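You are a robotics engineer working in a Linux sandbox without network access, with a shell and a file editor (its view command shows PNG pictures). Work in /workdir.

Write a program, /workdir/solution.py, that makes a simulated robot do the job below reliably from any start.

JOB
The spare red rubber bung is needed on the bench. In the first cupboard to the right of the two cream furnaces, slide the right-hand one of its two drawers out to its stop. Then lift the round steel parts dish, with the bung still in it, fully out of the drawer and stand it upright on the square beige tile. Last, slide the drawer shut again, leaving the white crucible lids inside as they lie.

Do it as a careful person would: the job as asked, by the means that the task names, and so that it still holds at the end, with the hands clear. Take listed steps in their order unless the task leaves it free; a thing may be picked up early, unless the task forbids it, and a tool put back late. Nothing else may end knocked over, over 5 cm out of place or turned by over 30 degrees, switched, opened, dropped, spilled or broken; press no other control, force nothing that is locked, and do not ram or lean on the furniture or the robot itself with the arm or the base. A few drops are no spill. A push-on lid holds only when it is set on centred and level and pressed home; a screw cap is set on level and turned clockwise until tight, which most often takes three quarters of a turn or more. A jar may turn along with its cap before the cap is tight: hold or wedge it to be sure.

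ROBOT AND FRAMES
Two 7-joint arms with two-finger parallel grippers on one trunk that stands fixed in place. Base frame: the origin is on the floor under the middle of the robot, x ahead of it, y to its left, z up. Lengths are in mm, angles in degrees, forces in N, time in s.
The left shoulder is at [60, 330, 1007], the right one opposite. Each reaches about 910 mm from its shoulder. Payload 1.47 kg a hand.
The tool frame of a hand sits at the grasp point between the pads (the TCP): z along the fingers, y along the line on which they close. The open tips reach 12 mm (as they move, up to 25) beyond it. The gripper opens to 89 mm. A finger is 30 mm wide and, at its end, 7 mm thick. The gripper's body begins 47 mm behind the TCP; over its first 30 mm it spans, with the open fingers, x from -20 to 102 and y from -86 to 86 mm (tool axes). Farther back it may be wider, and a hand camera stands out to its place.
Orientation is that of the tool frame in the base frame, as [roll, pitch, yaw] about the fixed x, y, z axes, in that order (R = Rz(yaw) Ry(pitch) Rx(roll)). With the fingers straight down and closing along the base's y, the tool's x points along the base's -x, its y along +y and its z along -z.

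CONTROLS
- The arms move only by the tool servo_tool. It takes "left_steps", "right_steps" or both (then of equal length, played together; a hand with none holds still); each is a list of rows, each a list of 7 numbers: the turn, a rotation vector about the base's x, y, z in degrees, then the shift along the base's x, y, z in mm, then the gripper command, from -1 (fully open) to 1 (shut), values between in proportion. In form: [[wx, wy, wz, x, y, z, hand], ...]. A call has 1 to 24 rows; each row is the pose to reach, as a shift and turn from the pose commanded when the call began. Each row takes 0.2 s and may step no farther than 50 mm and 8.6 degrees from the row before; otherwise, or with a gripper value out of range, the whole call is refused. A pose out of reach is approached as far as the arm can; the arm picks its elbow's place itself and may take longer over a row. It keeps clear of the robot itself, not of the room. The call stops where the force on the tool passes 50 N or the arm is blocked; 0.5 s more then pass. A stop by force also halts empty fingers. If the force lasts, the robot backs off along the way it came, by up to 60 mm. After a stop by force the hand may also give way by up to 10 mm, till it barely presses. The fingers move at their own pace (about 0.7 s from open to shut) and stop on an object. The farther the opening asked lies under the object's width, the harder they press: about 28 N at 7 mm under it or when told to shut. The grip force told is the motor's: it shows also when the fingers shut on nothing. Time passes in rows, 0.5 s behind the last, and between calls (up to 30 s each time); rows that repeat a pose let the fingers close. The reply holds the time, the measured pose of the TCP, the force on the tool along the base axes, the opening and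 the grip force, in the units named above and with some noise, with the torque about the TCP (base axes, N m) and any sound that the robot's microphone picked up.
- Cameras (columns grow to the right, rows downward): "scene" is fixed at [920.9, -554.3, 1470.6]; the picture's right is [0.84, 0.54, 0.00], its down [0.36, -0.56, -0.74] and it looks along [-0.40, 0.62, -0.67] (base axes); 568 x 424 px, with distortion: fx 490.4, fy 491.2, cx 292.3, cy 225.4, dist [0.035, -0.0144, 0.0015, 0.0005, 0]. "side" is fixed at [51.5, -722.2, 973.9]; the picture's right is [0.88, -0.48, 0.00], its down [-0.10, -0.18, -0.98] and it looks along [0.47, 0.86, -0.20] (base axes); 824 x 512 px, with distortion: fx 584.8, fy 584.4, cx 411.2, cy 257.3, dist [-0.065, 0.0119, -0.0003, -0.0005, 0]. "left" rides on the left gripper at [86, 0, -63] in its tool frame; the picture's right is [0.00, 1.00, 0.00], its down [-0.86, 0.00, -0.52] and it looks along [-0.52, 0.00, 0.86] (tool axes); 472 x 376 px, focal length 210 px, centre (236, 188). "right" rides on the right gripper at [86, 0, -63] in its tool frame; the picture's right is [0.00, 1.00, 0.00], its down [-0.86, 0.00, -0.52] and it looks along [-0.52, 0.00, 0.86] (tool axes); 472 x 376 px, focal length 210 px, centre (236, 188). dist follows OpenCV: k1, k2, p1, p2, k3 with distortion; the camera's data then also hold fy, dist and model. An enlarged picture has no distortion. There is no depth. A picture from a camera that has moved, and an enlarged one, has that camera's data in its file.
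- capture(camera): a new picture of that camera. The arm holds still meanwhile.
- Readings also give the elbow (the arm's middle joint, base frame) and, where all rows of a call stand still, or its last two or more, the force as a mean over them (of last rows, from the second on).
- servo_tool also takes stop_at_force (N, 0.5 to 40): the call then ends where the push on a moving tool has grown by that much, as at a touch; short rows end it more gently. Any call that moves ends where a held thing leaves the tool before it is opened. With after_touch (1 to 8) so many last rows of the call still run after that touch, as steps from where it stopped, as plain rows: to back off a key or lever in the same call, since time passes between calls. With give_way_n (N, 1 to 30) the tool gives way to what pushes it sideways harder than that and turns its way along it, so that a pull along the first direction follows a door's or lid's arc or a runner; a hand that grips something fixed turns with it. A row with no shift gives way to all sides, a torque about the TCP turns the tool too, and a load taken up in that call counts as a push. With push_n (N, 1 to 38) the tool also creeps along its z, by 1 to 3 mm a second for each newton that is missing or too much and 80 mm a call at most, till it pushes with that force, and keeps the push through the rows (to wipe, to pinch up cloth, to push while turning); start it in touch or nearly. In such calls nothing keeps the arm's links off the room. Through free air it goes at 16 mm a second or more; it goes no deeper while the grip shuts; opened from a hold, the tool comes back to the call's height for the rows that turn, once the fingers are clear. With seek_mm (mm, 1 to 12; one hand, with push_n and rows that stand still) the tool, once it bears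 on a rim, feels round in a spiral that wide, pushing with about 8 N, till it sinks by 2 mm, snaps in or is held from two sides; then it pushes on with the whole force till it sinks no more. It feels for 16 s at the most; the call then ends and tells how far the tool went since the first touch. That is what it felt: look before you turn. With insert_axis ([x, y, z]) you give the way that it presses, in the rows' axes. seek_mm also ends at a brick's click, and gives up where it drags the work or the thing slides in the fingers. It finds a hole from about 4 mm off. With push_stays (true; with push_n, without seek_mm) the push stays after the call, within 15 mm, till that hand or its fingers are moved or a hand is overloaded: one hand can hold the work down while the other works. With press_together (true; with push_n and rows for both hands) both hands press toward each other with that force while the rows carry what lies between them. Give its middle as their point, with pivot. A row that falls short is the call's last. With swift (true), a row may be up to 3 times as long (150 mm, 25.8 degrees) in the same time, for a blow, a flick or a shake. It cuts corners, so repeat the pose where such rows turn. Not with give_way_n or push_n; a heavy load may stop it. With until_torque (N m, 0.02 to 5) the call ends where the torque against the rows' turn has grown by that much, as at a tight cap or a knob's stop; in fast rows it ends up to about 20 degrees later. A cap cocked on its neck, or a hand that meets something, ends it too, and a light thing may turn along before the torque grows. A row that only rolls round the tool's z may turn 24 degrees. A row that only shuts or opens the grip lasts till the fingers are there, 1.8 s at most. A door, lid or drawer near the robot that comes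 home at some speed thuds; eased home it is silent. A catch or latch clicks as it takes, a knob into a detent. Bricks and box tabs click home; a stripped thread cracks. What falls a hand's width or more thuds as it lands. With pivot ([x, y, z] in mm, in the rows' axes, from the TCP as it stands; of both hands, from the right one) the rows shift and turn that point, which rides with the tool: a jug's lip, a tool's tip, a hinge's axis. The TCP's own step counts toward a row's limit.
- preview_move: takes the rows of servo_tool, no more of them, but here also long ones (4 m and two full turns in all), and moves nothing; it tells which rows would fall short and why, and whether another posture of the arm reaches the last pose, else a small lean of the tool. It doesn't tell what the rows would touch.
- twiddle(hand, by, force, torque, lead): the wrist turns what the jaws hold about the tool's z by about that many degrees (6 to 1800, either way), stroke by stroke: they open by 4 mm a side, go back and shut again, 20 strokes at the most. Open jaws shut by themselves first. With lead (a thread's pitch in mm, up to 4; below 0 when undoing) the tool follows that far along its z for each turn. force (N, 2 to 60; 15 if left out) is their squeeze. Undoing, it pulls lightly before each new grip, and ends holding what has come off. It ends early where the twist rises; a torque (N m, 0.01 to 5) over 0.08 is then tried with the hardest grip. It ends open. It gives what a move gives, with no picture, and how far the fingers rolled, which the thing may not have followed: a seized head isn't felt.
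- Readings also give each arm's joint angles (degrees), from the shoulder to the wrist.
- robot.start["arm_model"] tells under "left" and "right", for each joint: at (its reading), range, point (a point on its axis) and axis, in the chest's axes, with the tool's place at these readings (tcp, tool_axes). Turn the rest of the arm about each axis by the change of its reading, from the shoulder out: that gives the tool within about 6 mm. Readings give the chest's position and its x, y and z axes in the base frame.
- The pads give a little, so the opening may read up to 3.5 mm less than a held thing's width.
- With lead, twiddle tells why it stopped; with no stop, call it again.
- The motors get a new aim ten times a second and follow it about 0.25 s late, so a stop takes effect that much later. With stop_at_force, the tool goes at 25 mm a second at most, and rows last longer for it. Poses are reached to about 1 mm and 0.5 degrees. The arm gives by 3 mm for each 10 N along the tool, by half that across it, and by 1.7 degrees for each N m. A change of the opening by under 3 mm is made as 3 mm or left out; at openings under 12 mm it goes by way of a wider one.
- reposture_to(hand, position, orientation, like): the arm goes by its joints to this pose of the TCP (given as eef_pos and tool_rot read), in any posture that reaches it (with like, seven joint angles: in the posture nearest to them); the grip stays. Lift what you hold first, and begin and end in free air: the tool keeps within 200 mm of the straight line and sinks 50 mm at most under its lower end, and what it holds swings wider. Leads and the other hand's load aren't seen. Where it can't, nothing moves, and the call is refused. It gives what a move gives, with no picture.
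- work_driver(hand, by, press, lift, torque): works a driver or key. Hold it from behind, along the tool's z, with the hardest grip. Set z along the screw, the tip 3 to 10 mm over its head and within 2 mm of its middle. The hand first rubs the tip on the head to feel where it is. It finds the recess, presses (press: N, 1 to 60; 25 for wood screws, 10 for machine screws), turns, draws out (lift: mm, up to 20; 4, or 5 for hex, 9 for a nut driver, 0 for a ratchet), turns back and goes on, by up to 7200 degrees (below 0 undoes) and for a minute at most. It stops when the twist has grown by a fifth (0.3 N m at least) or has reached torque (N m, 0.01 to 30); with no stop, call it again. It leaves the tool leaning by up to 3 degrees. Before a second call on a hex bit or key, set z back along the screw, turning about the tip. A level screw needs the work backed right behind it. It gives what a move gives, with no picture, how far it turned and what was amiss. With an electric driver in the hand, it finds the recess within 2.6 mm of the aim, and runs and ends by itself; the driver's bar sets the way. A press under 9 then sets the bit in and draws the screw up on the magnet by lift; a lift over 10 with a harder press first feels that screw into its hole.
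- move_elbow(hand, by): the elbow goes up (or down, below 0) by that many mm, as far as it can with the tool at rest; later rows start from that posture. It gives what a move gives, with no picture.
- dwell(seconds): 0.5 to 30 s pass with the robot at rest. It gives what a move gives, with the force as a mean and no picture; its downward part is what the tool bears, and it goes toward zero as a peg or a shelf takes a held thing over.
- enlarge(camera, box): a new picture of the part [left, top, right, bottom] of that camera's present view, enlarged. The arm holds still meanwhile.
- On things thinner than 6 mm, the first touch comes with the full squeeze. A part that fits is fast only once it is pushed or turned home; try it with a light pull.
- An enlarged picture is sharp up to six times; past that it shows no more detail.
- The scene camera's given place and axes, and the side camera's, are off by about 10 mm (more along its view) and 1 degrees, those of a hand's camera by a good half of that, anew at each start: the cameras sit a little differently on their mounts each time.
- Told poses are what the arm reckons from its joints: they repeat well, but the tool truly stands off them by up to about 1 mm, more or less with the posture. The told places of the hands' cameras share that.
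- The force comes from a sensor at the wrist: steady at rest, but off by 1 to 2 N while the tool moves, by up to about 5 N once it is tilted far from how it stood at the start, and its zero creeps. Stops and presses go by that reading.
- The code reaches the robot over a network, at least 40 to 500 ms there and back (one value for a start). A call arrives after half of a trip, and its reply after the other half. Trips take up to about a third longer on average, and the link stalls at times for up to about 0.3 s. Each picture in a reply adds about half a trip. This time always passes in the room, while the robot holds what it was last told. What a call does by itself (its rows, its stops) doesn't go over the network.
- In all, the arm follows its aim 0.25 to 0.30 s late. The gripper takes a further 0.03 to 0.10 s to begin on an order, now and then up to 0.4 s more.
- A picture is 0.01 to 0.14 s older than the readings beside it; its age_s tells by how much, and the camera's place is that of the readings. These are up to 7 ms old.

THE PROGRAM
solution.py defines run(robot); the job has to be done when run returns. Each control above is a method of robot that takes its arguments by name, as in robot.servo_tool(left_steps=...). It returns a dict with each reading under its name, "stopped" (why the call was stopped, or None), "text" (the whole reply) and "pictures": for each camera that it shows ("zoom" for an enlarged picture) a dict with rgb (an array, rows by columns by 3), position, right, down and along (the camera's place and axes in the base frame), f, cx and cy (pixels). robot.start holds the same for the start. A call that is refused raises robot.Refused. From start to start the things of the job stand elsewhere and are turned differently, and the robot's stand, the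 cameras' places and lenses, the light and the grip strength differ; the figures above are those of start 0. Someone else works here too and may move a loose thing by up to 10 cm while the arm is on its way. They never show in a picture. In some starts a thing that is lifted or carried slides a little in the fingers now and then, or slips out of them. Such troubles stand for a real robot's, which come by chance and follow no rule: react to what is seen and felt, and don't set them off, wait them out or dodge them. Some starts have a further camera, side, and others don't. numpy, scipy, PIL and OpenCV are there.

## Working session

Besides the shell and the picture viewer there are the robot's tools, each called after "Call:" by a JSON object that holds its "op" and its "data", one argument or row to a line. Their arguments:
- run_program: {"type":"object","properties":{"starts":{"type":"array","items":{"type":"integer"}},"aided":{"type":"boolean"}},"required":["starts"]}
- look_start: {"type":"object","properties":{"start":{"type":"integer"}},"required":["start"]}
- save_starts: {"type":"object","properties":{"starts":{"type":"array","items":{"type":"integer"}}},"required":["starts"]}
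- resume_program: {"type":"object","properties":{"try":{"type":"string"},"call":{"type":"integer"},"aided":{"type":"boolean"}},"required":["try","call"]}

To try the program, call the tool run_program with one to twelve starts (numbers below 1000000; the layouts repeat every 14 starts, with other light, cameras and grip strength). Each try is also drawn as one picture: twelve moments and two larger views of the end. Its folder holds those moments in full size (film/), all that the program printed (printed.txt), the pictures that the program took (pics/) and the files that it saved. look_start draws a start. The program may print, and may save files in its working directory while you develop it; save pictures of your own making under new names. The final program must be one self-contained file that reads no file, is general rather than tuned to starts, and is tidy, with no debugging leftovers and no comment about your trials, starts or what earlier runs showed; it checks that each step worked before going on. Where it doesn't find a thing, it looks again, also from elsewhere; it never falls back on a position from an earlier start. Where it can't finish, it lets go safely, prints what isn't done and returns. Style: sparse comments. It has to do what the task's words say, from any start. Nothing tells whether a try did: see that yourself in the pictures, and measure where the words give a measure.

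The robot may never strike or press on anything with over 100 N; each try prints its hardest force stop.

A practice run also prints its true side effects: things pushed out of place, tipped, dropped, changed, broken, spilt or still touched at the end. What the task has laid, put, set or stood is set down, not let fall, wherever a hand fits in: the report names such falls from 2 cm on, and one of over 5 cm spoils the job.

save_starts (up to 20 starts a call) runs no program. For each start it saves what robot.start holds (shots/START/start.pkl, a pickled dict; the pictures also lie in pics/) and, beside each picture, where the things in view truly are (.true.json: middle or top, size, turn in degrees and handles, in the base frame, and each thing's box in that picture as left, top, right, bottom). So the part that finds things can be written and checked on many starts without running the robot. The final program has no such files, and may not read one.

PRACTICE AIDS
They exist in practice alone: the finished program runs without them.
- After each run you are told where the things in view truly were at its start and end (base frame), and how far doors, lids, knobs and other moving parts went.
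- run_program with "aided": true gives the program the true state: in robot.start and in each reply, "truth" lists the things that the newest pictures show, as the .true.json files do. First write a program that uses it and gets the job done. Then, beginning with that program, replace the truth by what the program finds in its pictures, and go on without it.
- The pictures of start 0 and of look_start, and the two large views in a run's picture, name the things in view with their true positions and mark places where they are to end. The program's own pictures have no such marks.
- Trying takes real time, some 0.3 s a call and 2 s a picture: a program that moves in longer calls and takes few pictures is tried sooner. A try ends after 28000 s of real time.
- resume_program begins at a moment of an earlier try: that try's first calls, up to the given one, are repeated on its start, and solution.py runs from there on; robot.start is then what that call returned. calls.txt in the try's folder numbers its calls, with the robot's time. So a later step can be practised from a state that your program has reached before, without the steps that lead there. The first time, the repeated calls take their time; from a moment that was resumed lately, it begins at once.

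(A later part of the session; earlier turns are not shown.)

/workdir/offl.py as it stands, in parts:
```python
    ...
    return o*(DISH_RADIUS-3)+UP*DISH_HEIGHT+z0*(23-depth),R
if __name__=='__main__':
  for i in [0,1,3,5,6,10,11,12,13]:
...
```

```bash
cd /workdir/runs; for i in 0 2 6; do echo == $i; grep -B3 "^stop" 006_start$i/debug.txt | cut -c1-220; done; echo; grep PLAN 006_start12/debug.txt; echo; sed -n '/^LEAN/,/^touch/p' 006_start0/debug.txt | cut -c1-220| sed "s/('tile'[^)]*)//"; grep -h "PLAN" 006_start3/debug.txt; for i in 0 2 3 5 6 12; do grep -A4 -m1 "^held" 006_start$i/debug.txt | grep -o "F \[[^]]*\]" | tr '\n' ' '; echo; done
```

```text
== 0
held True
  55.0 l 19 {'give_way_n': 8} [444.3, -172.9, 677.8] F [2.5, 1.7, 0.2] w 16.0 27.9 q [58 56 -7 83  8 41  3]   
  59.8 l 19 {'stop_at_force': 12.899137802864844} [426.8, -190.2, 678.3] F [0.2, 0.2, 0.0] w 16.0 28.4 q [60 56 -7 82  8 42  6] the force on the tool changed by as much as was asked; the c  
stop True 362.5336467143429
--
held True
  134.6 l 15 {'give_way_n': 8} [644.7, 28.7, 598.5] F [11.6, 1.5, 0.4] w 21.6 28.2 q [ 57  80 -28  68 -27  41  27]   
  137.3 l 10 {'stop_at_force': 14.899137802864844} [649.0, 33.0, 598.4] F [-6.1, -2.3, 0.8] w 21.6 27.7 q [ 56  80 -28  68 -27  41  26]   
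stop False -0.07770542341352105
== 2
held True
  50.7 l 19 {'give_way_n': 8} [443.4, -172.2, 678.3] F [2.5, 2.8, 0.2] w 16.0 27.6 q [52 55  2 83 -3 41  9]   
  55.1 l 19 {'stop_at_force': 14.879036790187179} [426.0, -189.6, 678.5] F [9.1, 13.2, 2.9] w 16.0 27.7 q [54 56  1 82 -3 42 12]   
stop False 362.6750680705802
--
held True
  121.7 l 15 {'give_way_n': 8} [644.1, 28.2, 597.7] F [8.1, 3.8, -2.6] w 21.6 27.8 q [ 51  78 -20  68 -39  44  32]   
  124.3 l 10 {'stop_at_force': 16.87903679018718} [650.0, 33.7, 597.7] F [-9.9, -0.5, 0.6] w 21.6 28.4 q [ 50  78 -20  68 -39  43  32]   
stop False -0.3605481358881324
== 6
held True
  55.2 r 19 {'give_way_n': 8} [370.9, -180.6, 677.6] F [1.7, -4.2, -0.1] w 16.0 28.2 q [  8  23  10 151 -34   7   7]   
  59.3 r 18 {'stop_at_force': 13.606244584051392} [354.4, -164.2, 677.5] F [-0.2, -0.3, 0.2] w 16.0 28.1 q [ 14  23   8 152 -35   6  11] the force on the tool changed by as much as was asked; the c  
stop True 363.1700428174108
--
held True
  132.0 r 15 {'give_way_n': 8} [486.9, -466.1, 597.8] F [8.3, -4.7, 0.1] w 21.6 28.1 q [  -9   51    7  123 -106   52 -119]   
  134.9 r 11 {'stop_at_force': 15.606244584051392} [492.8, -471.9, 597.9] F [-8.5, 7.9, 5.3] w 21.6 27.5 q [ -10   52    7  122 -107   51 -119]   
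stop False 0.20011203589162996

  PLAN left 24 -> 24 gap 7 margin 26 q [ 48. -60. -26. 151. -22.  87. -99.]
  PLAN left 24 -> 24 gap 104 margin 31 q [  64.  -55.  -40.  143.  -32.   85. -139.]
  PLAN right 24 -> 24 gap 146 margin 34 q [  44.  -20.   -2.  121.   -1.   78. -138.]
  PLAN right 21 -> 18 gap 118 margin 37 q [  -0.  -43.  -41.  127.  -27.   89. -110.]
  PLAN left 120 -> 32 gap 31 margin 27 q [  76.   44.  -22.  133. -125.   29.  -83.]
  PLAN left 180 -> 26 gap 40 margin 33 q [  89.   31.  -48.  127. -141.  -37.  -78.]
  PLAN left 36 -> 20 gap 54 margin 30 q [  78.   50.  -64.  100. -130.  -64.   -3.]
  PLAN left 324 -> 12 gap 36 margin 19 q [  67.   46.  -45.   83. -138.  -76.  -56.]
  PLAN left 84 -> 0 

LEAN -25
  69.4 l 1  [570.5, -80.4, 860.0] F [0.3, -0.7, -0.3] w 22.0 0.0 q [ 46  43 -11  73   8  64   5]   
  71.0 l 4  [550.7, -170.3, 860.5] F [0.1, -0.1, -0.1] w 22.0 0.0 q [50 36 -6 96 21 22  1]   
  73.3 l 7  [550.6, -171.1, 646.4] F [-0.3, -0.2, 0.0] w 22.0 0.1 q [44 64  4 86 24  3 -5]   
  PIC 5 ['_find_dish', 'move_dish', 'run'] [('dish', [536.0, -207.0, 554.0], 0), , ('bung', [535.0, -208.0, 554.0], 0)]
  74.7 l 2  [553.1, -166.9, 608.2] F [-0.2, 0.0, 0.2] w 22.0 0.1 q [42 70  6 82 23  1 -7]   
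  76.8 l 7 {'stop_at_force': 4} [550.8, -170.6, 576.0] F [0.1, 0.0, -0.2] w 22.0 0.1 q [43 75  6 77 22  1 -6]   
  77.9 l 1  [551.3, -171.3, 577.3] F [0.4, -0.4, 1.8] w 8.0 28.2 q [42 75  6 77 22  0 -7]   
width 8.0
  PIC 6 ['move_dish', 'run', 'run'] [('dish', [539.0, -208.0, 554.0], 1), , ('bung', [538.0, -209.0, 554.0], 1)]
  79.5 l 3  [550.8, -170.3, 595.3] F [0.3, 0.4, -0.7] w 7.6 27.7 q [43 72  6 80 23  1 -6]   
  PIC 7 ['move_dish', 'run', 'run'] [('dish', [539.0, -207.0, 572.0], 3), , ('bung', [537.0, -208.0, 572.0], 3)]
  83.0 l 12  [551.8, -171.0, 880.3] F [-0.2, 0.0, -0.5] w 6.8 28.1 q [51 34 -7 95 20 25  3]   
  PIC 8 ['move_dish', 'run', 'run'] [('dish', [543.0, -211.0, 853.0], 12), , ('bung', [541.0, -212.0, 853.0], 12)]
  87.4 l 13  [665.3, 132.4, 879.3] F [-0.1, 0.3, -0.2] w 4.8 26.2 q [ 41  25 -23 113  24  18  11]   
  91.7 l 13  [778.7, 437.8, 880.1] F [0.0, -0.2, -0.6] w 4.4 26.3 q [ 19  44 -34  86  29  30  25]   
  PIC 9 ['move_dish', 'run', 'run'] [('dish', [817.0, 422.0, 851.0], 20), , ('bung', [816.0, 418.0, 849.0], 20)]
  94.1 l 3  [778.6, 436.5, 855.0] F [0.3, 0.7, 1.4] w 4.4 26.6 q [ 18  46 -32  87  31  27  24]   
  95.5 l 13 {'stop_at_force': 3} [778.5, 437.1, 853.5] F [-0.1, 0.2, 0.7] w 4.4 26.1 q [ 18  46 -32  87  31  27  24] the force on the tool changed by as much as was asked; the c  
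touch True
  PLAN left 24 -> 0 
  PLAN left 24 -> 0 
  PLAN right 24 -> 0 
  PLAN right 21 -> 18 gap 211 margin 38 q [   7.  -31.  -17.  129.   -9.   81. -130.]
  PLAN left 120 -> 11 gap 29 margin 29 q [ -5.  44.  26. 145. -95.  66.  77.]
  PLAN left 180 -> 12 gap 48 margin 18 q [ 32.  -1.  -4. 162.  -0.  20. -17.]
  PLAN left 36 -> 27 gap 96 margin 24 q [ 16. -12. -26. 155.  -9.  37. -32.]
  PLAN left 324 -> 35 gap 47 margin 25 q [ 19. -20. -27. 153.   6.  45.  -0.]
  PLAN left 245 -> 191 gap 47 margin 25 q [-13.  48. -40.  83.  46.  54.  32.]
  PLAN left 180 -> 17 gap 44 margin 30 q [ 67.  46. -64. 127.  25.  58. 119.]
  PLAN left 120 -> 14 gap 29 margin 22 q [ 58.  71. -54. 134. -59.  -3.  51.]
F [5.9, 0.2, -0.3] F [10.1, 4.8, -0.1] F [19.4, 7.2, -0.2] F [4.4, 1.7, 1.1] 
F [2.3, 3.1, -1.7] F [10.2, 4.7, -2.3] F [18.1, 8.9, -2.5] F [5.0, 3.3, -2.5] 
F [-0.7, 6.3, 0.6] F [4.7, 10.7, -1.2] F [1.9, 8.1, 0.8] F [-1.5, 5.6, 0.3] 
F [5.6, -1.6, 0.2] F [12.0, -3.6, 0.3] F [8.5, -2.8, 0.1] F [4.0, -1.3, 0.0] 
F [4.0, -1.0, -0.6] F [11.1, -6.4, -1.9] F [20.0, -13.3, -7.0] F [4.1, -1.5, -0.2] 
F [5.3, 1.1, -0.2] F [12.0, -0.6, -0.3] F [11.9, -0.3, 0.0] F [3.9, 0.8, -0.3] 
```

```bash
cd /workdir; cat > dumplog.py <<'E'
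import sys,pickle,cv2,numpy as np
def load(r): return pickle.load(open(f'/workdir/runs/{r}/log.pkl','rb'))
def sheet(items,cols,name='a',W=472,gamma=1.0):
    ims=[]
    for im,label in items:
        im=np.ascontiguousarray(im[:,:,::-1]); im=(255*(im/255.)**gamma).astype(np.uint8)
        im=cv2.resize(im,(W,int(W*im.shape[0]/im.shape[1])),interpolation=cv2.INTER_AREA if W<im.shape[1] else cv2.INTER_CUBIC); cv2.putText(im,label,(4,14),0,0.5,(0,255,255),1); ims.append(im)
    h=max(i.shape[0] for i in ims); ims=[np.pad(i,((0,h-i.shape[0]),(0,0),(0,0))) for i in ims]
    while len(ims)%cols: ims.append(np.zeros_like(ims[0]))
    cv2.imwrite(f'/workdir/view/{name}.png',np.vstack([np.hstack(ims[i:i+cols]) for i in range(0,len(ims),cols)]))
if __name__=='__main__':
    items=[]
    for a in sys.argv[3:]:
        r,ks=a.split(':'); L=load(r)['log']
        for k in ks.split(','): items.append((L[int(k)]['view']['rgb'],f'{r} {k}'))
    sheet(items,int(sys.argv[1]),W=int(sys.argv[2]))
E
for i in 0 2 3 5 6; do echo $i $(grep LEAN runs/006_start$i/debug.txt) $(sed -n '/^LEAN/,/PLAN/p' runs/006_start$i/debug.txt | grep -oE "dish', \[[^]]*\], [0-9]+| w [0-9.]+" | sed -E "s/dish', \[.*\], /tilt/" | tr '\n' ' '); done; python3 dumplog.py 4 420 006_start0:6,7,8,9 005_start1:6,7,8,9
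```

```text
0 LEAN -25 w 22.0 w 22.0 w 22.0 tilt0 w 22.0 w 22.0 w 8.0 tilt1 w 7.6 tilt3 w 6.8 tilt12 w 4.8 w 4.4 tilt20 w 4.4 w 4.4 tilt18 w 22.0 w 22.0 w 22.0 tilt0
2 LEAN -25 w 22.0 w 22.0 w 22.0 tilt0 w 22.0 w 22.0 w 8.0 tilt1 w 7.6 tilt3 w 7.6 tilt3 w 7.6 tilt3 w 7.6 w 7.6 tilt3 w 22.4 w 22.4 w 22.4 tilt0
3 LEAN 0 w 19.5 w 19.5 w 19.5 tilt0 w 19.5 w 19.5 w 6.8 tilt2 w 6.5 tilt4 w 6.0 tilt5 w 5.2 tilt6 w 5.2 w 5.2 tilt5 w 20.0 w 20.0 w 20.0 tilt0
5 LEAN -25 w 21.6 w 21.6 w 21.6 tilt0 w 21.6 w 21.6 w 6.9 tilt1 w 6.3 tilt3 w 6.3 tilt3 w 6.3 tilt3 w 6.3 w 6.3 tilt3 w 21.9 w 21.9 w 21.9 tilt0
6 LEAN 0 w 20.3 w 20.3 w 20.3 tilt0 w 20.3 w 20.3 w 6.7 tilt2 w 6.4 tilt4 w 6.4 tilt4 w 6.4 tilt4 w 6.4 w 6.4 tilt4 w 20.0 w 20.0 w 20.0 tilt0
```

View /workdir/view/a.png

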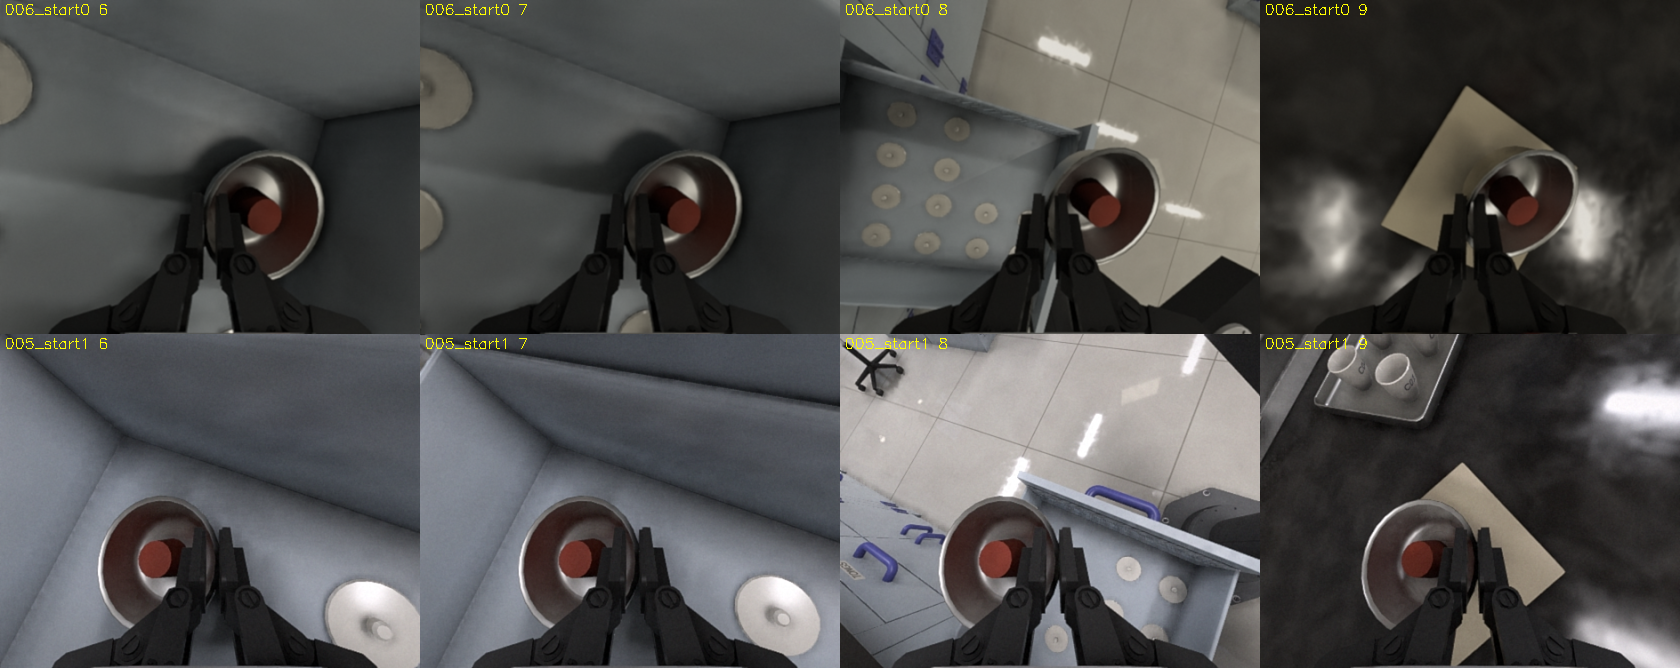

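```bash
cd /workdir; python3 dumplog.py 4 420 006_start0:0,1 006_start5:0,1 006_start6:0,1 006_start12:0,1 
```

```text
(no output)
```

View /workdir/view/a.png

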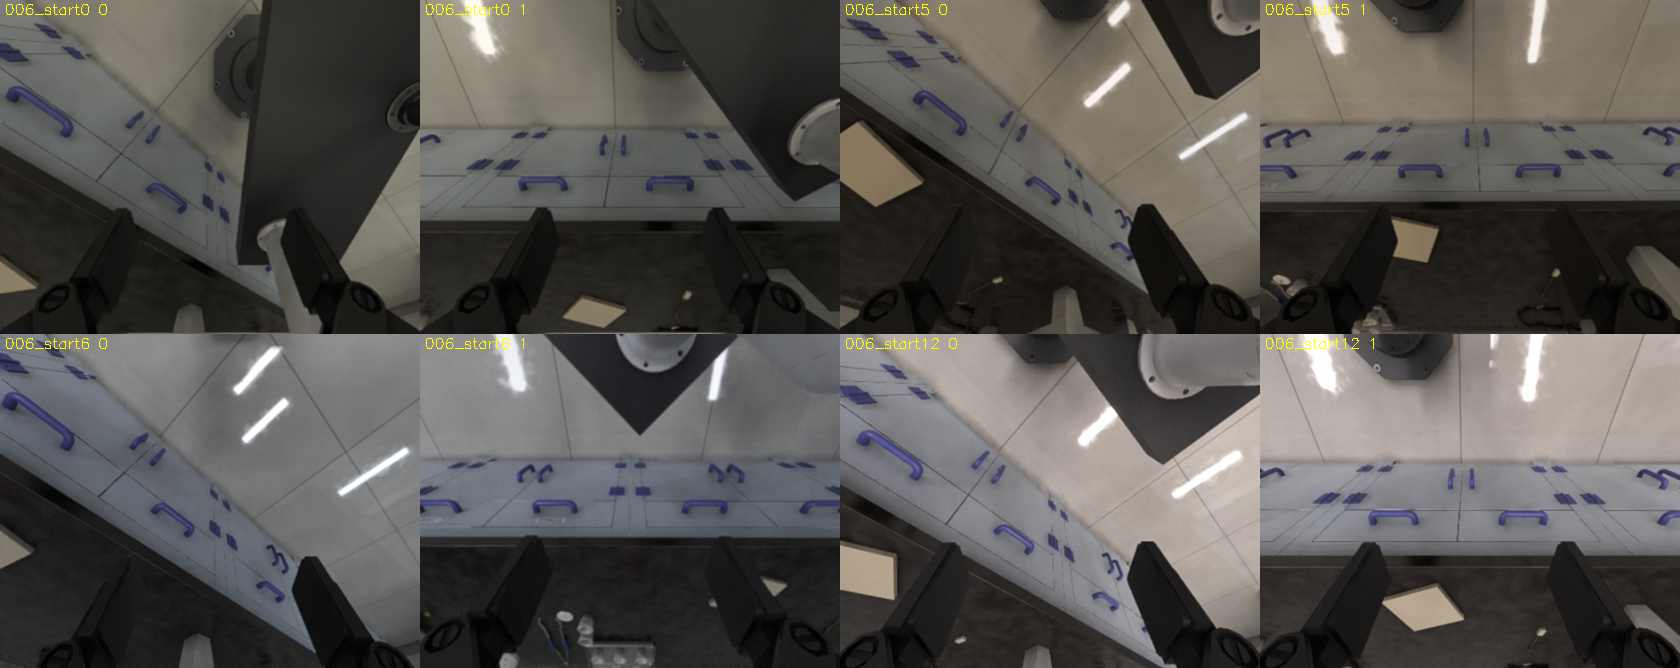

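```bash
cd /workdir && cat src/a_head.py src/b_plan.py
```

```text
"""Open the drawer, stand the dish with the bung on the tile, shut the drawer.

Lengths are in mm and angles in degrees. The bench frame has its origin under the
handle of the shut drawer, n into the bench, t to the left and z up.
"""
import itertools

import cv2
import numpy as np
from scipy import ndimage
from scipy.optimize import least_squares
from scipy.spatial.transform import Rotation

HANDS = ("left", "right")
UP = np.array([0.0, 0.0, 1.0])
FULL_OPENING = 89.0

# Sizes of the furniture and of the things.
BENCH_Z, SLAB_Z, EDGE_N = 788.0, 750.0, 15.0
BAR_Z, BAR_RADIUS, BAR_HALF = 598.0, 11.0, 64.0
FRONT_N, FRONT_THICK, FRONT_TOP, FRONT_HALF = 42.0, 18.0, 676.0, 197.0
FLOOR_Z, WALL_TOP, INNER_HALF, TRAVEL = 537.0, 646.0, 174.0, 360.0
TILE_SIDE, TILE_Z = 150.0, 800.0
DISH_RADIUS, DISH_HEIGHT, DISH_SLOPE = 42.0, 34.0, 13.0
BUNG_RADIUS, BUNG_TOP = 14.0, 30.0

# The robot's plate keeps a hand from following the handle all the way, so beyond
# this much the drawer is slid by the top edge of its front.
HANDOVER = 160.0


class Failure(Exception):
    pass


def unit(v):
    v = np.asarray(v, float)
    return v / np.linalg.norm(v)


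def turn(axis, degrees):
    return Rotation.from_rotvec(unit(axis) * degrees, degrees=True).as_matrix()


def heading(degrees):
    return turn(UP, degrees)[:, 0]


def azimuth(v):
    return np.degrees(np.arctan2(v[1], v[0]))


def tool_axes(z, y):
    return np.column_stack([np.cross(y, z), y, z])


def level(point, z):
    return np.array([point[0], point[1], z])


def apart(a, b):
    return float(np.hypot(a[0] - b[0], a[1] - b[1]))


class Bench:
    def __init__(self, origin, facing):
        self.origin = level(origin, 0.0)
        self.facing = facing
        self.axes = turn(UP, facing)
        self.n, self.t = self.axes[:, 0], self.axes[:, 1]

    def at(self, n, t, z):
        return self.origin + self.axes @ [n, t, z]

    def local(self, points):
        return (points - self.origin) @ self.axes


# ---------------------------------------------------------------- arm model

HAND_BALLS = np.array([  # x, y, z, radius in the tool frame; the first two follow the fingers
    [0, 22, -45, 22], [0, -22, -45, 22], [0, 32, -70, 26], [0, -32, -70, 26],
    [0, 22, -112, 38], [0, -22, -112, 38], [0, 0, -160, 42], [0, 0, -205, 42], [0, 0, -247, 46],
    [86, 0, -63, 24], [58, 0, -105, 16], [-55, 0, -105, 36]], float)
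ARM_RADII = [85, 95, 70, 62, 55, 58, 52]
ROBOT_BOXES = np.array([
    [[-130, -460, 680], [160, 460, 740]], [[-120, -30, 740], [-70, 30, 1800]],
    [[-90, -90, 0], [90, 90, 680]], [[0, 270, 740], [120, 390, 1010]],
    [[0, -390, 740], [120, -270, 1010]]], float)


def box_distance(points, boxes):
    lo, hi = boxes[:, 0], boxes[:, 1]
    d = np.maximum(lo - points[..., None, :], points[..., None, :] - hi)
    return (np.linalg.norm(np.maximum(d, 0), axis=-1) + np.minimum(d.max(-1), 0)).min(-1)


class Chain:
    """Kinematics of one arm, for many postures at once."""

    def __init__(self, start, hand):
        model = start["arm_model"][hand]
        chest, axes = np.array(start["chest position"]), np.array(start["chest axes"])
        self.at, self.range = np.array(model["at"]), np.array(model["range"])
        self.points = chest + np.array(model["point"]) @ axes
        self.axes = np.array([unit(a) for a in np.array(model["axis"]) @ axes])
        self.tcp = chest + np.array(model["tcp"]) @ axes
        self.tool = Rotation.from_matrix((np.array(model["tool_axes"]) @ axes).T).as_matrix()
        self.shoulder = self.points[0]

    def forward(self, q):
        rot, shift = np.tile(np.eye(3), (len(q), 1, 1)), np.zeros((len(q), 3))
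        points, axes = [], []
        for j in range(7):
            points.append(rot @ self.points[j] + shift)
            axes.append(rot @ self.axes[j])
            angle = np.radians(q[:, j] - self.at[j])
            rot = rot @ Rotation.from_rotvec(np.outer(angle, self.axes[j])).as_matrix()
            shift = points[-1] - rot @ self.points[j]
        return rot @ self.tcp + shift, rot @ self.tool, np.stack(points, 1), np.stack(axes, 1)

    def step(self, q, position, rot):
        """The least joint motion toward a pose, which is how the servo moves."""
        tcp, tool, points, axes = self.forward(q)
        twist = Rotation.from_matrix(rot @ tool.transpose(0, 2, 1)).as_rotvec()
        error = np.hstack([(position - tcp) / 1000, twist])
        jac = np.concatenate([np.cross(axes, tcp[:, None] - points) / 1000, axes], 2)
        gram = jac.transpose(0, 2, 1) @ jac + 1e-4 * np.eye(6)
        move = (jac @ np.linalg.solve(gram, error[..., None]))[..., 0]
        return q + np.clip(np.degrees(move), -30, 30)

    def balls(self, q, opening):
        """Centres and radii of balls that cover the arm and the hand."""
        tcp, tool, points, axes = self.forward(q)
        shoulder, elbow, wrist = points[:, 0], points[:, 3], points[:, 4]
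        knee = wrist + axes[:, 4] * np.sum((elbow - wrist) * axes[:, 4], 1, keepdims=True)
        arm = [(shoulder + elbow) / 2, elbow, knee, (2 * knee + wrist) / 3,
               (knee + 2 * wrist) / 3, wrist, (wrist + points[:, 6]) / 2]
        local = HAND_BALLS[:, :3].copy()
        local[:2, 1] += [opening / 2, -opening / 2]
        hand = tcp[:, None] + local @ tool.transpose(0, 2, 1)
        return np.concatenate([np.stack(arm, 1), hand], 1), np.r_[ARM_RADII, HAND_BALLS[:, 3]]


class Room:
    """What the arms have to keep clear of."""

    def __init__(self, bench, furnace_t):
        self.bench, self.furnace_t = bench, furnace_t

    def boxes(self, out):
        far, front, back = 3000.0, FRONT_N - out, FRONT_N + FRONT_THICK - out
        return np.array([
            [[FRONT_N, -far, 0], [far, far, SLAB_Z]],
            [[EDGE_N, -far, SLAB_Z], [far, far, BENCH_Z + 12]],
            [[-BAR_RADIUS, 300, 0], [far, far, BAR_Z + BAR_RADIUS]],
            [[-BAR_RADIUS, -far, 0], [far, -300, BAR_Z + BAR_RADIUS]],
            [[95, self.furnace_t - 10, 0], [far, far, 1600]],
            [[20, self.furnace_t + 20, 0], [far, far, 1200]],
            [[260, -far, 0], [far, -260, 880]],
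            [[690, -far, 0], [far, far, far]],
            [[front, -FRONT_HALF, 515], [back, FRONT_HALF, FRONT_TOP]],
            [[front, -INNER_HALF, 515], [far, INNER_HALF, FLOOR_Z + 13]],
            [[front, INNER_HALF, 515], [far, INNER_HALF + 10, WALL_TOP]],
            [[front, -INNER_HALF - 10, 515], [far, -INNER_HALF, WALL_TOP]],
            [[front, -INNER_HALF, 515], [back + 10, INNER_HALF, WALL_TOP]]])

    def clearance(self, centres, radii, out, other):
        room = box_distance(self.bench.local(centres), self.boxes(out)) - radii
        body = box_distance(centres[:, 2:], ROBOT_BOXES) - radii[2:]
        gaps = np.linalg.norm(centres[:, :, None] - other[0], axis=-1) - other[1]
        arms = gaps.min(-1) - radii - 10
        room[:, len(ARM_RADII):] += 10
        return np.minimum(room.min(1), np.minimum(body.min(1), arms.min(1)))


class Route:
    """A candidate list of poses (position, rotation) with a cost and what it stands for."""

    def __init__(self, poses, cost=0.0, **details):
        self.poses, self.cost = poses, cost
        self.__dict__.update(details)


def rehearse(chain, q0, routes, room, other, opening, outs):
    """The cost of each route (infinite if it fails) when followed from the posture q0.

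    outs tells how far the drawer is out at the start and at each pose.
    """
    count = len(routes)
    q, alive = np.tile(q0, (count, 1)), np.arange(count)
    gap, margin, jerk, effort = (np.full(count, v) for v in (1e3, 1e3, 0.0, 0.0))
    least_gap = min(10.0, room.clearance(*chain.balls(q[:1], opening), outs[0], other)[0] - 3)
    first_margin = np.minimum(q0 - chain.range[:, 0], chain.range[:, 1] - q0)
    credit = np.maximum(0, 25 - first_margin)
    for leg in range(len(routes[0].poses)):
        p1 = np.array([routes[i].poses[leg][0] for i in alive])
        r1 = np.array([routes[i].poses[leg][1] for i in alive])
        qa = q[alive]
        p0, r0 = chain.forward(qa)[:2]
        twist = Rotation.from_matrix(r1 @ r0.transpose(0, 2, 1)).as_rotvec()
        steps = int(max(np.linalg.norm(p1 - p0, axis=1).max() / 35,
                        np.degrees(np.linalg.norm(twist, axis=1).max()) / 10)) + 1
        for part in np.arange(1, steps + 1) / steps:
            p = p0 + (p1 - p0) * part
            r = Rotation.from_rotvec(twist * part).as_matrix() @ r0
            before, qa = qa, chain.step(chain.step(qa, p, r), p, r)
            out = outs[leg] + (outs[leg + 1] - outs[leg]) * part
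            centres, radii = chain.balls(qa, opening)
            gap[alive] = np.minimum(gap[alive], room.clearance(centres, radii, out, other))
            to_limit = np.minimum(qa - chain.range[:, 0], chain.range[:, 1] - qa)
            to_limit[:, 3] = np.minimum(to_limit[:, 3], qa[:, 3] - 22)  # the stretched elbow
            margin[alive] = np.minimum(margin[alive], (to_limit + credit * (leg < 2)).min(1))
            jerk[alive] = np.maximum(jerk[alive], np.abs(qa - before).max(1))
            effort[alive] += np.linalg.norm(qa - before, axis=1)
        q[alive] = qa
        reached = np.linalg.norm(chain.forward(qa)[0] - p1, axis=1) < 2
        alive = alive[reached & (gap[alive] > least_gap) & (margin[alive] > 10) & (jerk[alive] < 30)]
        if not len(alive):
            break
    cost = np.full(count, np.inf)
    total = (np.maximum(0, 45 - gap) ** 2 / 30 + np.maximum(0, 30 - margin) ** 2 / 12
             + np.maximum(0, jerk - 14) + effort / 60 + [r.cost for r in routes])
    cost[alive] = total[alive]
    for i in alive:
        routes[i].gap, routes[i].margin, routes[i].q = gap[i], margin[i], q[i]
    return cost
```

```bash
cd /workdir && cat src/d_motion.py src/e_job.py
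```

```text
# ---------------------------------------------------------------- moving

class Arms:
    """The robot's controls, with moves rehearsed on the arm model first."""

    def __init__(self, robot):
        self.robot, self.state = robot, robot.start
        self.chains = {h: Chain(robot.start, h) for h in HANDS}
        self.opening = {h: FULL_OPENING for h in HANDS}
        self.lens_shift = {h: np.zeros(3) for h in HANDS}
        self.room = None
        self.out = 0.0

    def reading(self, hand, name):
        return np.array(self.state[f"{hand}_{name}"], float)

    def pose(self, hand):
        rot = Rotation.from_euler("xyz", self.reading(hand, "tool_rot"), degrees=True)
        return self.reading(hand, "eef_pos"), rot.as_matrix()

    def width(self, hand):
        return float(self.reading(hand, "width"))

    def send(self, hand, motions, **options):
        grip = 1 - 2 * self.opening[hand] / FULL_OPENING
        rows = [[*map(float, m), grip] for m in motions]
        self.state = self.robot.servo_tool(**{f"{hand}_steps": rows}, **options)
        return not self.state["stopped"]

    def set_opening(self, hand, opening):
        self.opening[hand] = float(opening)
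        self.send(hand, [np.zeros(6)])
        return self.width(hand)

    def shift(self, hand, offset, pace, twist=np.zeros(3), **options):
        """Moves from the commanded pose, pace mm a row at most; False if it was stopped."""
        size = max(np.linalg.norm(offset) / pace, np.linalg.norm(twist) / min(8.0, pace / 4))
        rows = max(1, int(np.ceil(size)))
        stride = np.r_[twist, offset] / rows
        calls = -(-rows // 24)
        for part in np.array_split(np.arange(rows), calls):
            if not self.send(hand, np.outer(np.arange(1, len(part) + 1), stride), **options):
                return False
        return True

    def move(self, hand, pose, pace=35, **options):
        """Goes straight to a pose; False if it was stopped or fell short."""
        for tolerance in (1.0, 2.5):
            position, rot = self.pose(hand)
            offset = pose[0] - position
            twist = Rotation.from_matrix(pose[1] @ rot.T).as_rotvec(degrees=True)
            if np.linalg.norm(offset) < tolerance and np.linalg.norm(twist) < tolerance / 2:
                return True
            if not self.shift(hand, offset, pace, twist, **options):
                return False
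        return np.linalg.norm(pose[0] - self.pose(hand)[0]) < 5

    def follow(self, hand, poses, pace=35):
        for pose in poses:
            if not self.move(hand, pose, pace):
                raise Failure(f"the {hand} arm was held up on its way")

    def transits(self, hand, pose, heights):
        """Ways to get above a pose: up while the tool spins, then across."""
        position, rot = self.pose(hand)
        for z, spin in itertools.product(heights, (0, 100, -100)):
            yield [(level(position, max(position[2], z)), rot @ turn(UP, spin)),
                   (level(pose[0], max(pose[0][2], z)), pose[1])]

    def ranked(self, hand, routes, opening, outs=None):
        """The routes that can be followed from the present posture, the best first."""
        if not routes:
            return []
        idle = HANDS[hand == "left"]
        centres, radii = self.chains[idle].balls(self.reading(idle, "joint angles")[None], FULL_OPENING)
        outs = outs or [self.out] * (len(routes[0].poses) + 1)
        cost = rehearse(self.chains[hand], self.reading(hand, "joint angles"), routes,
                        self.room, (centres[0], radii), opening, outs)
        return [routes[i] for i in np.argsort(cost) if np.isfinite(cost[i])]

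    def best(self, hand, make_routes, opening, outs=None):
        """The best route, if need be after the arm has gone back to a plain posture."""
        found = self.ranked(hand, list(make_routes()), opening, outs)
        if not found and self.unwind(hand):
            found = self.ranked(hand, list(make_routes()), opening, outs)
        if not found:
            raise Failure(f"the {hand} arm has no clear way")
        return found[0]

    def unwind(self, hand):
        return False

    def picture(self, hand):
        view = dict(self.robot.capture(camera=hand)["pictures"][hand])
        view["position"] = view["position"] + self.pose(hand)[1] @ self.lens_shift[hand]
        return view


# ---------------------------------------------------------------- the job

def finger_reach(lean):
    """How far the lowest corner of a shut finger lies under the TCP when it leans edgeways."""
    lean = np.radians(abs(lean))
    return 25 * np.cos(lean) + 15 * np.sin(lean)


def rim_pinch(bearing, lean, side):
    """The tool's pose, from the dish's foot, that takes the wall at that bearing."""
    outward, slope = heading(bearing), np.radians(DISH_SLOPE)
    down = -UP * np.cos(slope) - outward * np.sin(slope)
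    normal = outward * np.cos(slope) - UP * np.sin(slope)
    rot = turn(normal, lean) @ tool_axes(down, normal * side)
    along_rim = np.cross(normal, down) * np.sign(lean) * min(6.0, abs(lean) / 5)
    rim = outward * (DISH_RADIUS - 4 - abs(lean) / 45) + UP * DISH_HEIGHT
    return rim + down * (23 - finger_reach(lean)) - along_rim, rot


class Job(Arms):
    def __init__(self, robot):
        super().__init__(robot)
        self.hand = None
        self.tile = None

    @property
    def bench(self):
        return self.room.bench

    # -- survey

    def survey_pose(self, hand, swing, sideways=0.0):
        """Takes a hand in front of the bench, its camera turned swing to the left of it."""
        t = self.bench.local(self.pose(hand)[0])[1] + sideways
        routes = []
        for n, dt, z in itertools.product((-120, -180, -240, -300), (-120, 0, 120), (1000, 1060)):
            rot = tool_axes(-UP, heading(self.bench.facing + swing + 90))
            place = self.bench.at(n, t + dt, z)
            cost = abs(n + 240) / 15 + abs(dt) / 30
            routes.append(Route([(place, self.pose(hand)[1]), (place, rot)], cost))
        found = self.ranked(hand, routes, FULL_OPENING)
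        if found:
            self.follow(hand, found[0].poses)
        return bool(found)

    def park(self, hand):
        """Takes a hand out of the way of the drawer and of the tile."""
        shoulder, outward = self.chains[hand].shoulder, 1 if hand == "left" else -1
        work = np.array([self.bench.at(n, t, 0) for n in (-TRAVEL, -180, 0) for t in (-200, 0, 200)]
                        + [self.chains[HANDS[hand == "left"]].shoulder])
        position, rot = self.pose(hand)
        routes = []
        for angle, spin in itertools.product(range(0, 91, 15), (0, 40, 80)):
            place = level(shoulder + 330 * heading(outward * angle), 1060)
            swing = azimuth(place - shoulder) - azimuth(position - shoulder) + outward * spin
            room = min(apart(place, w) for w in work)
            routes.append(Route([(level(position, 1060), rot), (place, turn(UP, swing) @ rot)],
                                max(0, 480 - room) / 10))
        found = self.ranked(hand, routes, FULL_OPENING)
        if found:
            self.follow(hand, found[0].poses)

    # -- drawer

    def handle_routes(self, target):
        bench = self.bench
        here, there = bench.at(-self.out, 0, BAR_Z), bench.at(-target, 0, BAR_Z)
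        for tilt, swing, side in itertools.product((45, 52), (-40, -20, 0, 20, 40), (1, -1)):
            inward = turn(bench.t, tilt) @ bench.n
            across = np.cross(inward, bench.t)
            rot = tool_axes(turn(across, swing) @ inward, across * side)
            look = here - 100 * rot[:, 2]
            for way in self.transits(self.hand, (look - 50 * bench.n, rot), (800, 900)):
                yield Route(way + [(look, rot), (here, rot), (there, rot), (there - 50 * rot[:, 2], rot)],
                            abs(swing) / 8, rot=rot)

    def take_handle(self, target):
        hand = self.hand
        route = self.best(hand, lambda: self.handle_routes(target), 42, [self.out] * 5 + [target] * 2)
        self.opening[hand] = 42.0
        self.follow(hand, route.poses[:3])
        bar = self.find_bar()
        self.follow(hand, [(bar - 45 * route.rot[:, 2], route.rot)])
        bar = self.find_bar()
        self.move(hand, (bar, route.rot), 5, stop_at_force=6)
        return abs(self.set_opening(hand, 0) - 2 * BAR_RADIUS) < 4

    def front_routes(self, target):
        bench, middle = self.bench, FRONT_N + FRONT_THICK / 2
        for t, lean, side in itertools.product((-120, -60, 0, 60, 120), (-30, 0, 30), (1, -1)):
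            rot = turn(bench.n, lean) @ tool_axes(-UP, bench.n * side)
            z = FRONT_TOP - 23 + finger_reach(lean)
            here, there = bench.at(middle - self.out, t, z), bench.at(middle - target, t, z)
            for way in self.transits(self.hand, (here, rot), (780, 900)):
                yield Route(way + [(here + 40 * UP, rot), (here, rot), (there, rot), (there + 80 * UP, rot)],
                            abs(lean) / 8 + abs(t) / 40)

    def take_front(self, target):
        hand = self.hand
        route = self.best(hand, lambda: self.front_routes(target), 48, [self.out] * 5 + [target] * 2)
        self.opening[hand] = 48.0
        self.follow(hand, route.poses[:3])
        self.move(hand, route.poses[3], 5, stop_at_force=6)
        return abs(self.set_opening(hand, 0) - FRONT_THICK) < 4

    def slide(self, target, pace, **options):
        hand, n = self.hand, self.bench.n
        before = self.pose(hand)[0]
        free = self.shift(hand, n * (self.out - target), pace, **options)
        self.out -= (self.pose(hand)[0] - before) @ n
        return free

    def pull_force(self):
        return float(self.reading(self.hand, "wrist_force") @ self.bench.n)

    def let_go(self, opening, retreat):
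        self.set_opening(self.hand, opening)
        self.shift(self.hand, retreat, 20)

    def open_drawer(self):
        hand = self.hand
        _dbg("held", self.take_handle(HANDOVER))
        rest = self.pull_force()
        for x in (3, 6, 10, 20):
            self.slide(x, 2)
        self.slide(HANDOVER, 10, give_way_n=8)
        drag = abs(self.pull_force() - rest)
        print("drag", drag)
        self.drag = drag
        self.let_go(42, -50 * self.pose(hand)[1][:, 2])
        _dbg("held", self.take_front(TRAVEL + 5))
        self.slide(TRAVEL - 15, 10, give_way_n=8)
        print("stop", not self.slide(TRAVEL + 15, 2, stop_at_force=min(40, drag + 10)), self.out)
        self.let_go(48, 80 * UP)

    def shut_drawer(self):
        hand = self.hand
        _dbg("held", self.take_front(HANDOVER))
        self.slide(HANDOVER, 10, give_way_n=8)
        self.let_go(48, 80 * UP)
        _dbg("held", self.take_handle(0))
        self.slide(12, 10, give_way_n=8)
        print("stop", not self.slide(-12, 2, stop_at_force=min(40, self.drag + 12)), self.out)
        self.let_go(42, -100 * self.pose(hand)[1][:, 2])
        self.find_bar()

    # -- dish

    def look_down_on(self, point, height):
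        def routes():
            for bearing in range(0, 360, 30):
                pose = (point - 25 * heading(bearing) + height * UP, tool_axes(-UP, heading(bearing + 90)))
                for way in self.transits(self.hand, pose, (780,)):
                    yield Route(way)
        self.opening[self.hand] = FULL_OPENING
        self.follow(self.hand, self.best(self.hand, routes, FULL_OPENING).poses)

    def set_down_poses(self, grasp, foot):
        """Ways to stand the dish at foot: (cost, position, rotation) of the tool."""
        shoulder = self.chains[self.hand].shoulder
        offset, rot = grasp
        homeward = azimuth(shoulder - foot)
        facing = azimuth(offset - 247 * rot[:, 2])
        for swing, nearer in [(0, 0), (30, 0), (-30, 0), (60, 0), (-60, 0), (0, 12), (0, 24)]:
            spin = turn(UP, homeward - facing + swing)
            yield nearer * 1.2, foot + nearer * heading(homeward) + spin @ offset, spin @ rot

    def dish_routes(self, dish):
        carry_z = TILE_Z + 40
        picks = []
        for lean, side, bearing in itertools.product((0, 25, -25, 45, -45), (1, -1), range(0, 360, 20)):
            offset, rot = rim_pinch(bearing, lean, side)
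            if lean and rot[2, 0] < 0:
                continue
            grasp = (dish + offset, rot)
            for way in self.transits(self.hand, grasp, (860,)):
                picks.append(Route(way + [(grasp[0] + 70 * UP, rot), grasp,
                                          (level(dish, carry_z) + offset, rot)],
                                   lean=lean, grasp=(offset, rot)))
        picks = self.ranked(self.hand, picks, 25)
        distance = apart(self.tile, self.chains[self.hand].shoulder)
        for lean, group in itertools.groupby(sorted(picks, key=lambda r: abs(r.lean)), lambda r: abs(r.lean)):
            reach = 800 + 1.7 * lean
            for pick in list(group)[:16]:
                for cost, place, rot in self.set_down_poses(pick.grasp, self.tile):
                    yield Route(pick.poses + [(place + 40 * UP, rot), (place, rot)],
                                cost + lean / 5 + max(0, distance + 100 - reach) / 5,
                                grasp=pick.grasp, lean=pick.lean)

    def move_dish(self):
        hand = self.hand
        self.look_down_on(self.bench.at(220 - self.out, 0, FLOOR_Z), 290)
        dish = self.find_dish(FLOOR_Z)
        print("DISH", self.bench.local(dish) + [self.out, 0, 0])
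        route = self.best(hand, lambda: self.dish_routes(dish), 25)
        print("LEAN", route.lean)
        offset, rot = route.grasp
        self.opening[hand] = 20.0 + abs(route.lean) / 12
        self.follow(hand, route.poses[:3])
        dish = self.find_dish(FLOOR_Z)
        self.follow(hand, [(dish + offset + 30 * UP + 5 * unit(level(offset, 0)), rot)])
        self.move(hand, (dish + offset, rot), 5, stop_at_force=4)
        _dbg("width", self.set_opening(hand, 0))
        self.picture(hand)
        self.shift(hand, 20 * UP, 8)
        self.picture(hand)
        self.follow(hand, route.poses[4:5], 25)
        self.picture(hand)
        mid = (route.poses[4][0] + route.poses[5][0]) / 2
        self.follow(hand, route.poses[5:6], 25)
        self.picture(hand)
        self.follow(hand, [(route.poses[6][0] + 15 * UP, route.poses[6][1])], 10)
        _dbg("touch", not self.shift(hand, -25 * UP, 2, stop_at_force=3))
        self.picture(hand)
        self.set_opening(hand, 20.0 + abs(route.lean) / 12)
        self.shift(hand, 30 * UP + 5 * unit(level(self.pose(hand)[0] - self.tile, 0)), 10)
        self.shift(hand, 60 * UP - 30 * unit(level(self.tile - self.chains[hand].shoulder, 0)), 20)
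        self.picture(hand)

    def run(self):
        self.survey()
        self.hand = min(HANDS, key=lambda h: apart(self.tile, self.chains[h].shoulder))
        self.park(HANDS[self.hand == "left"])
        self.open_drawer()
        self.move_dish()
        self.shut_drawer()


def run(robot):
    Job(robot).run()
```

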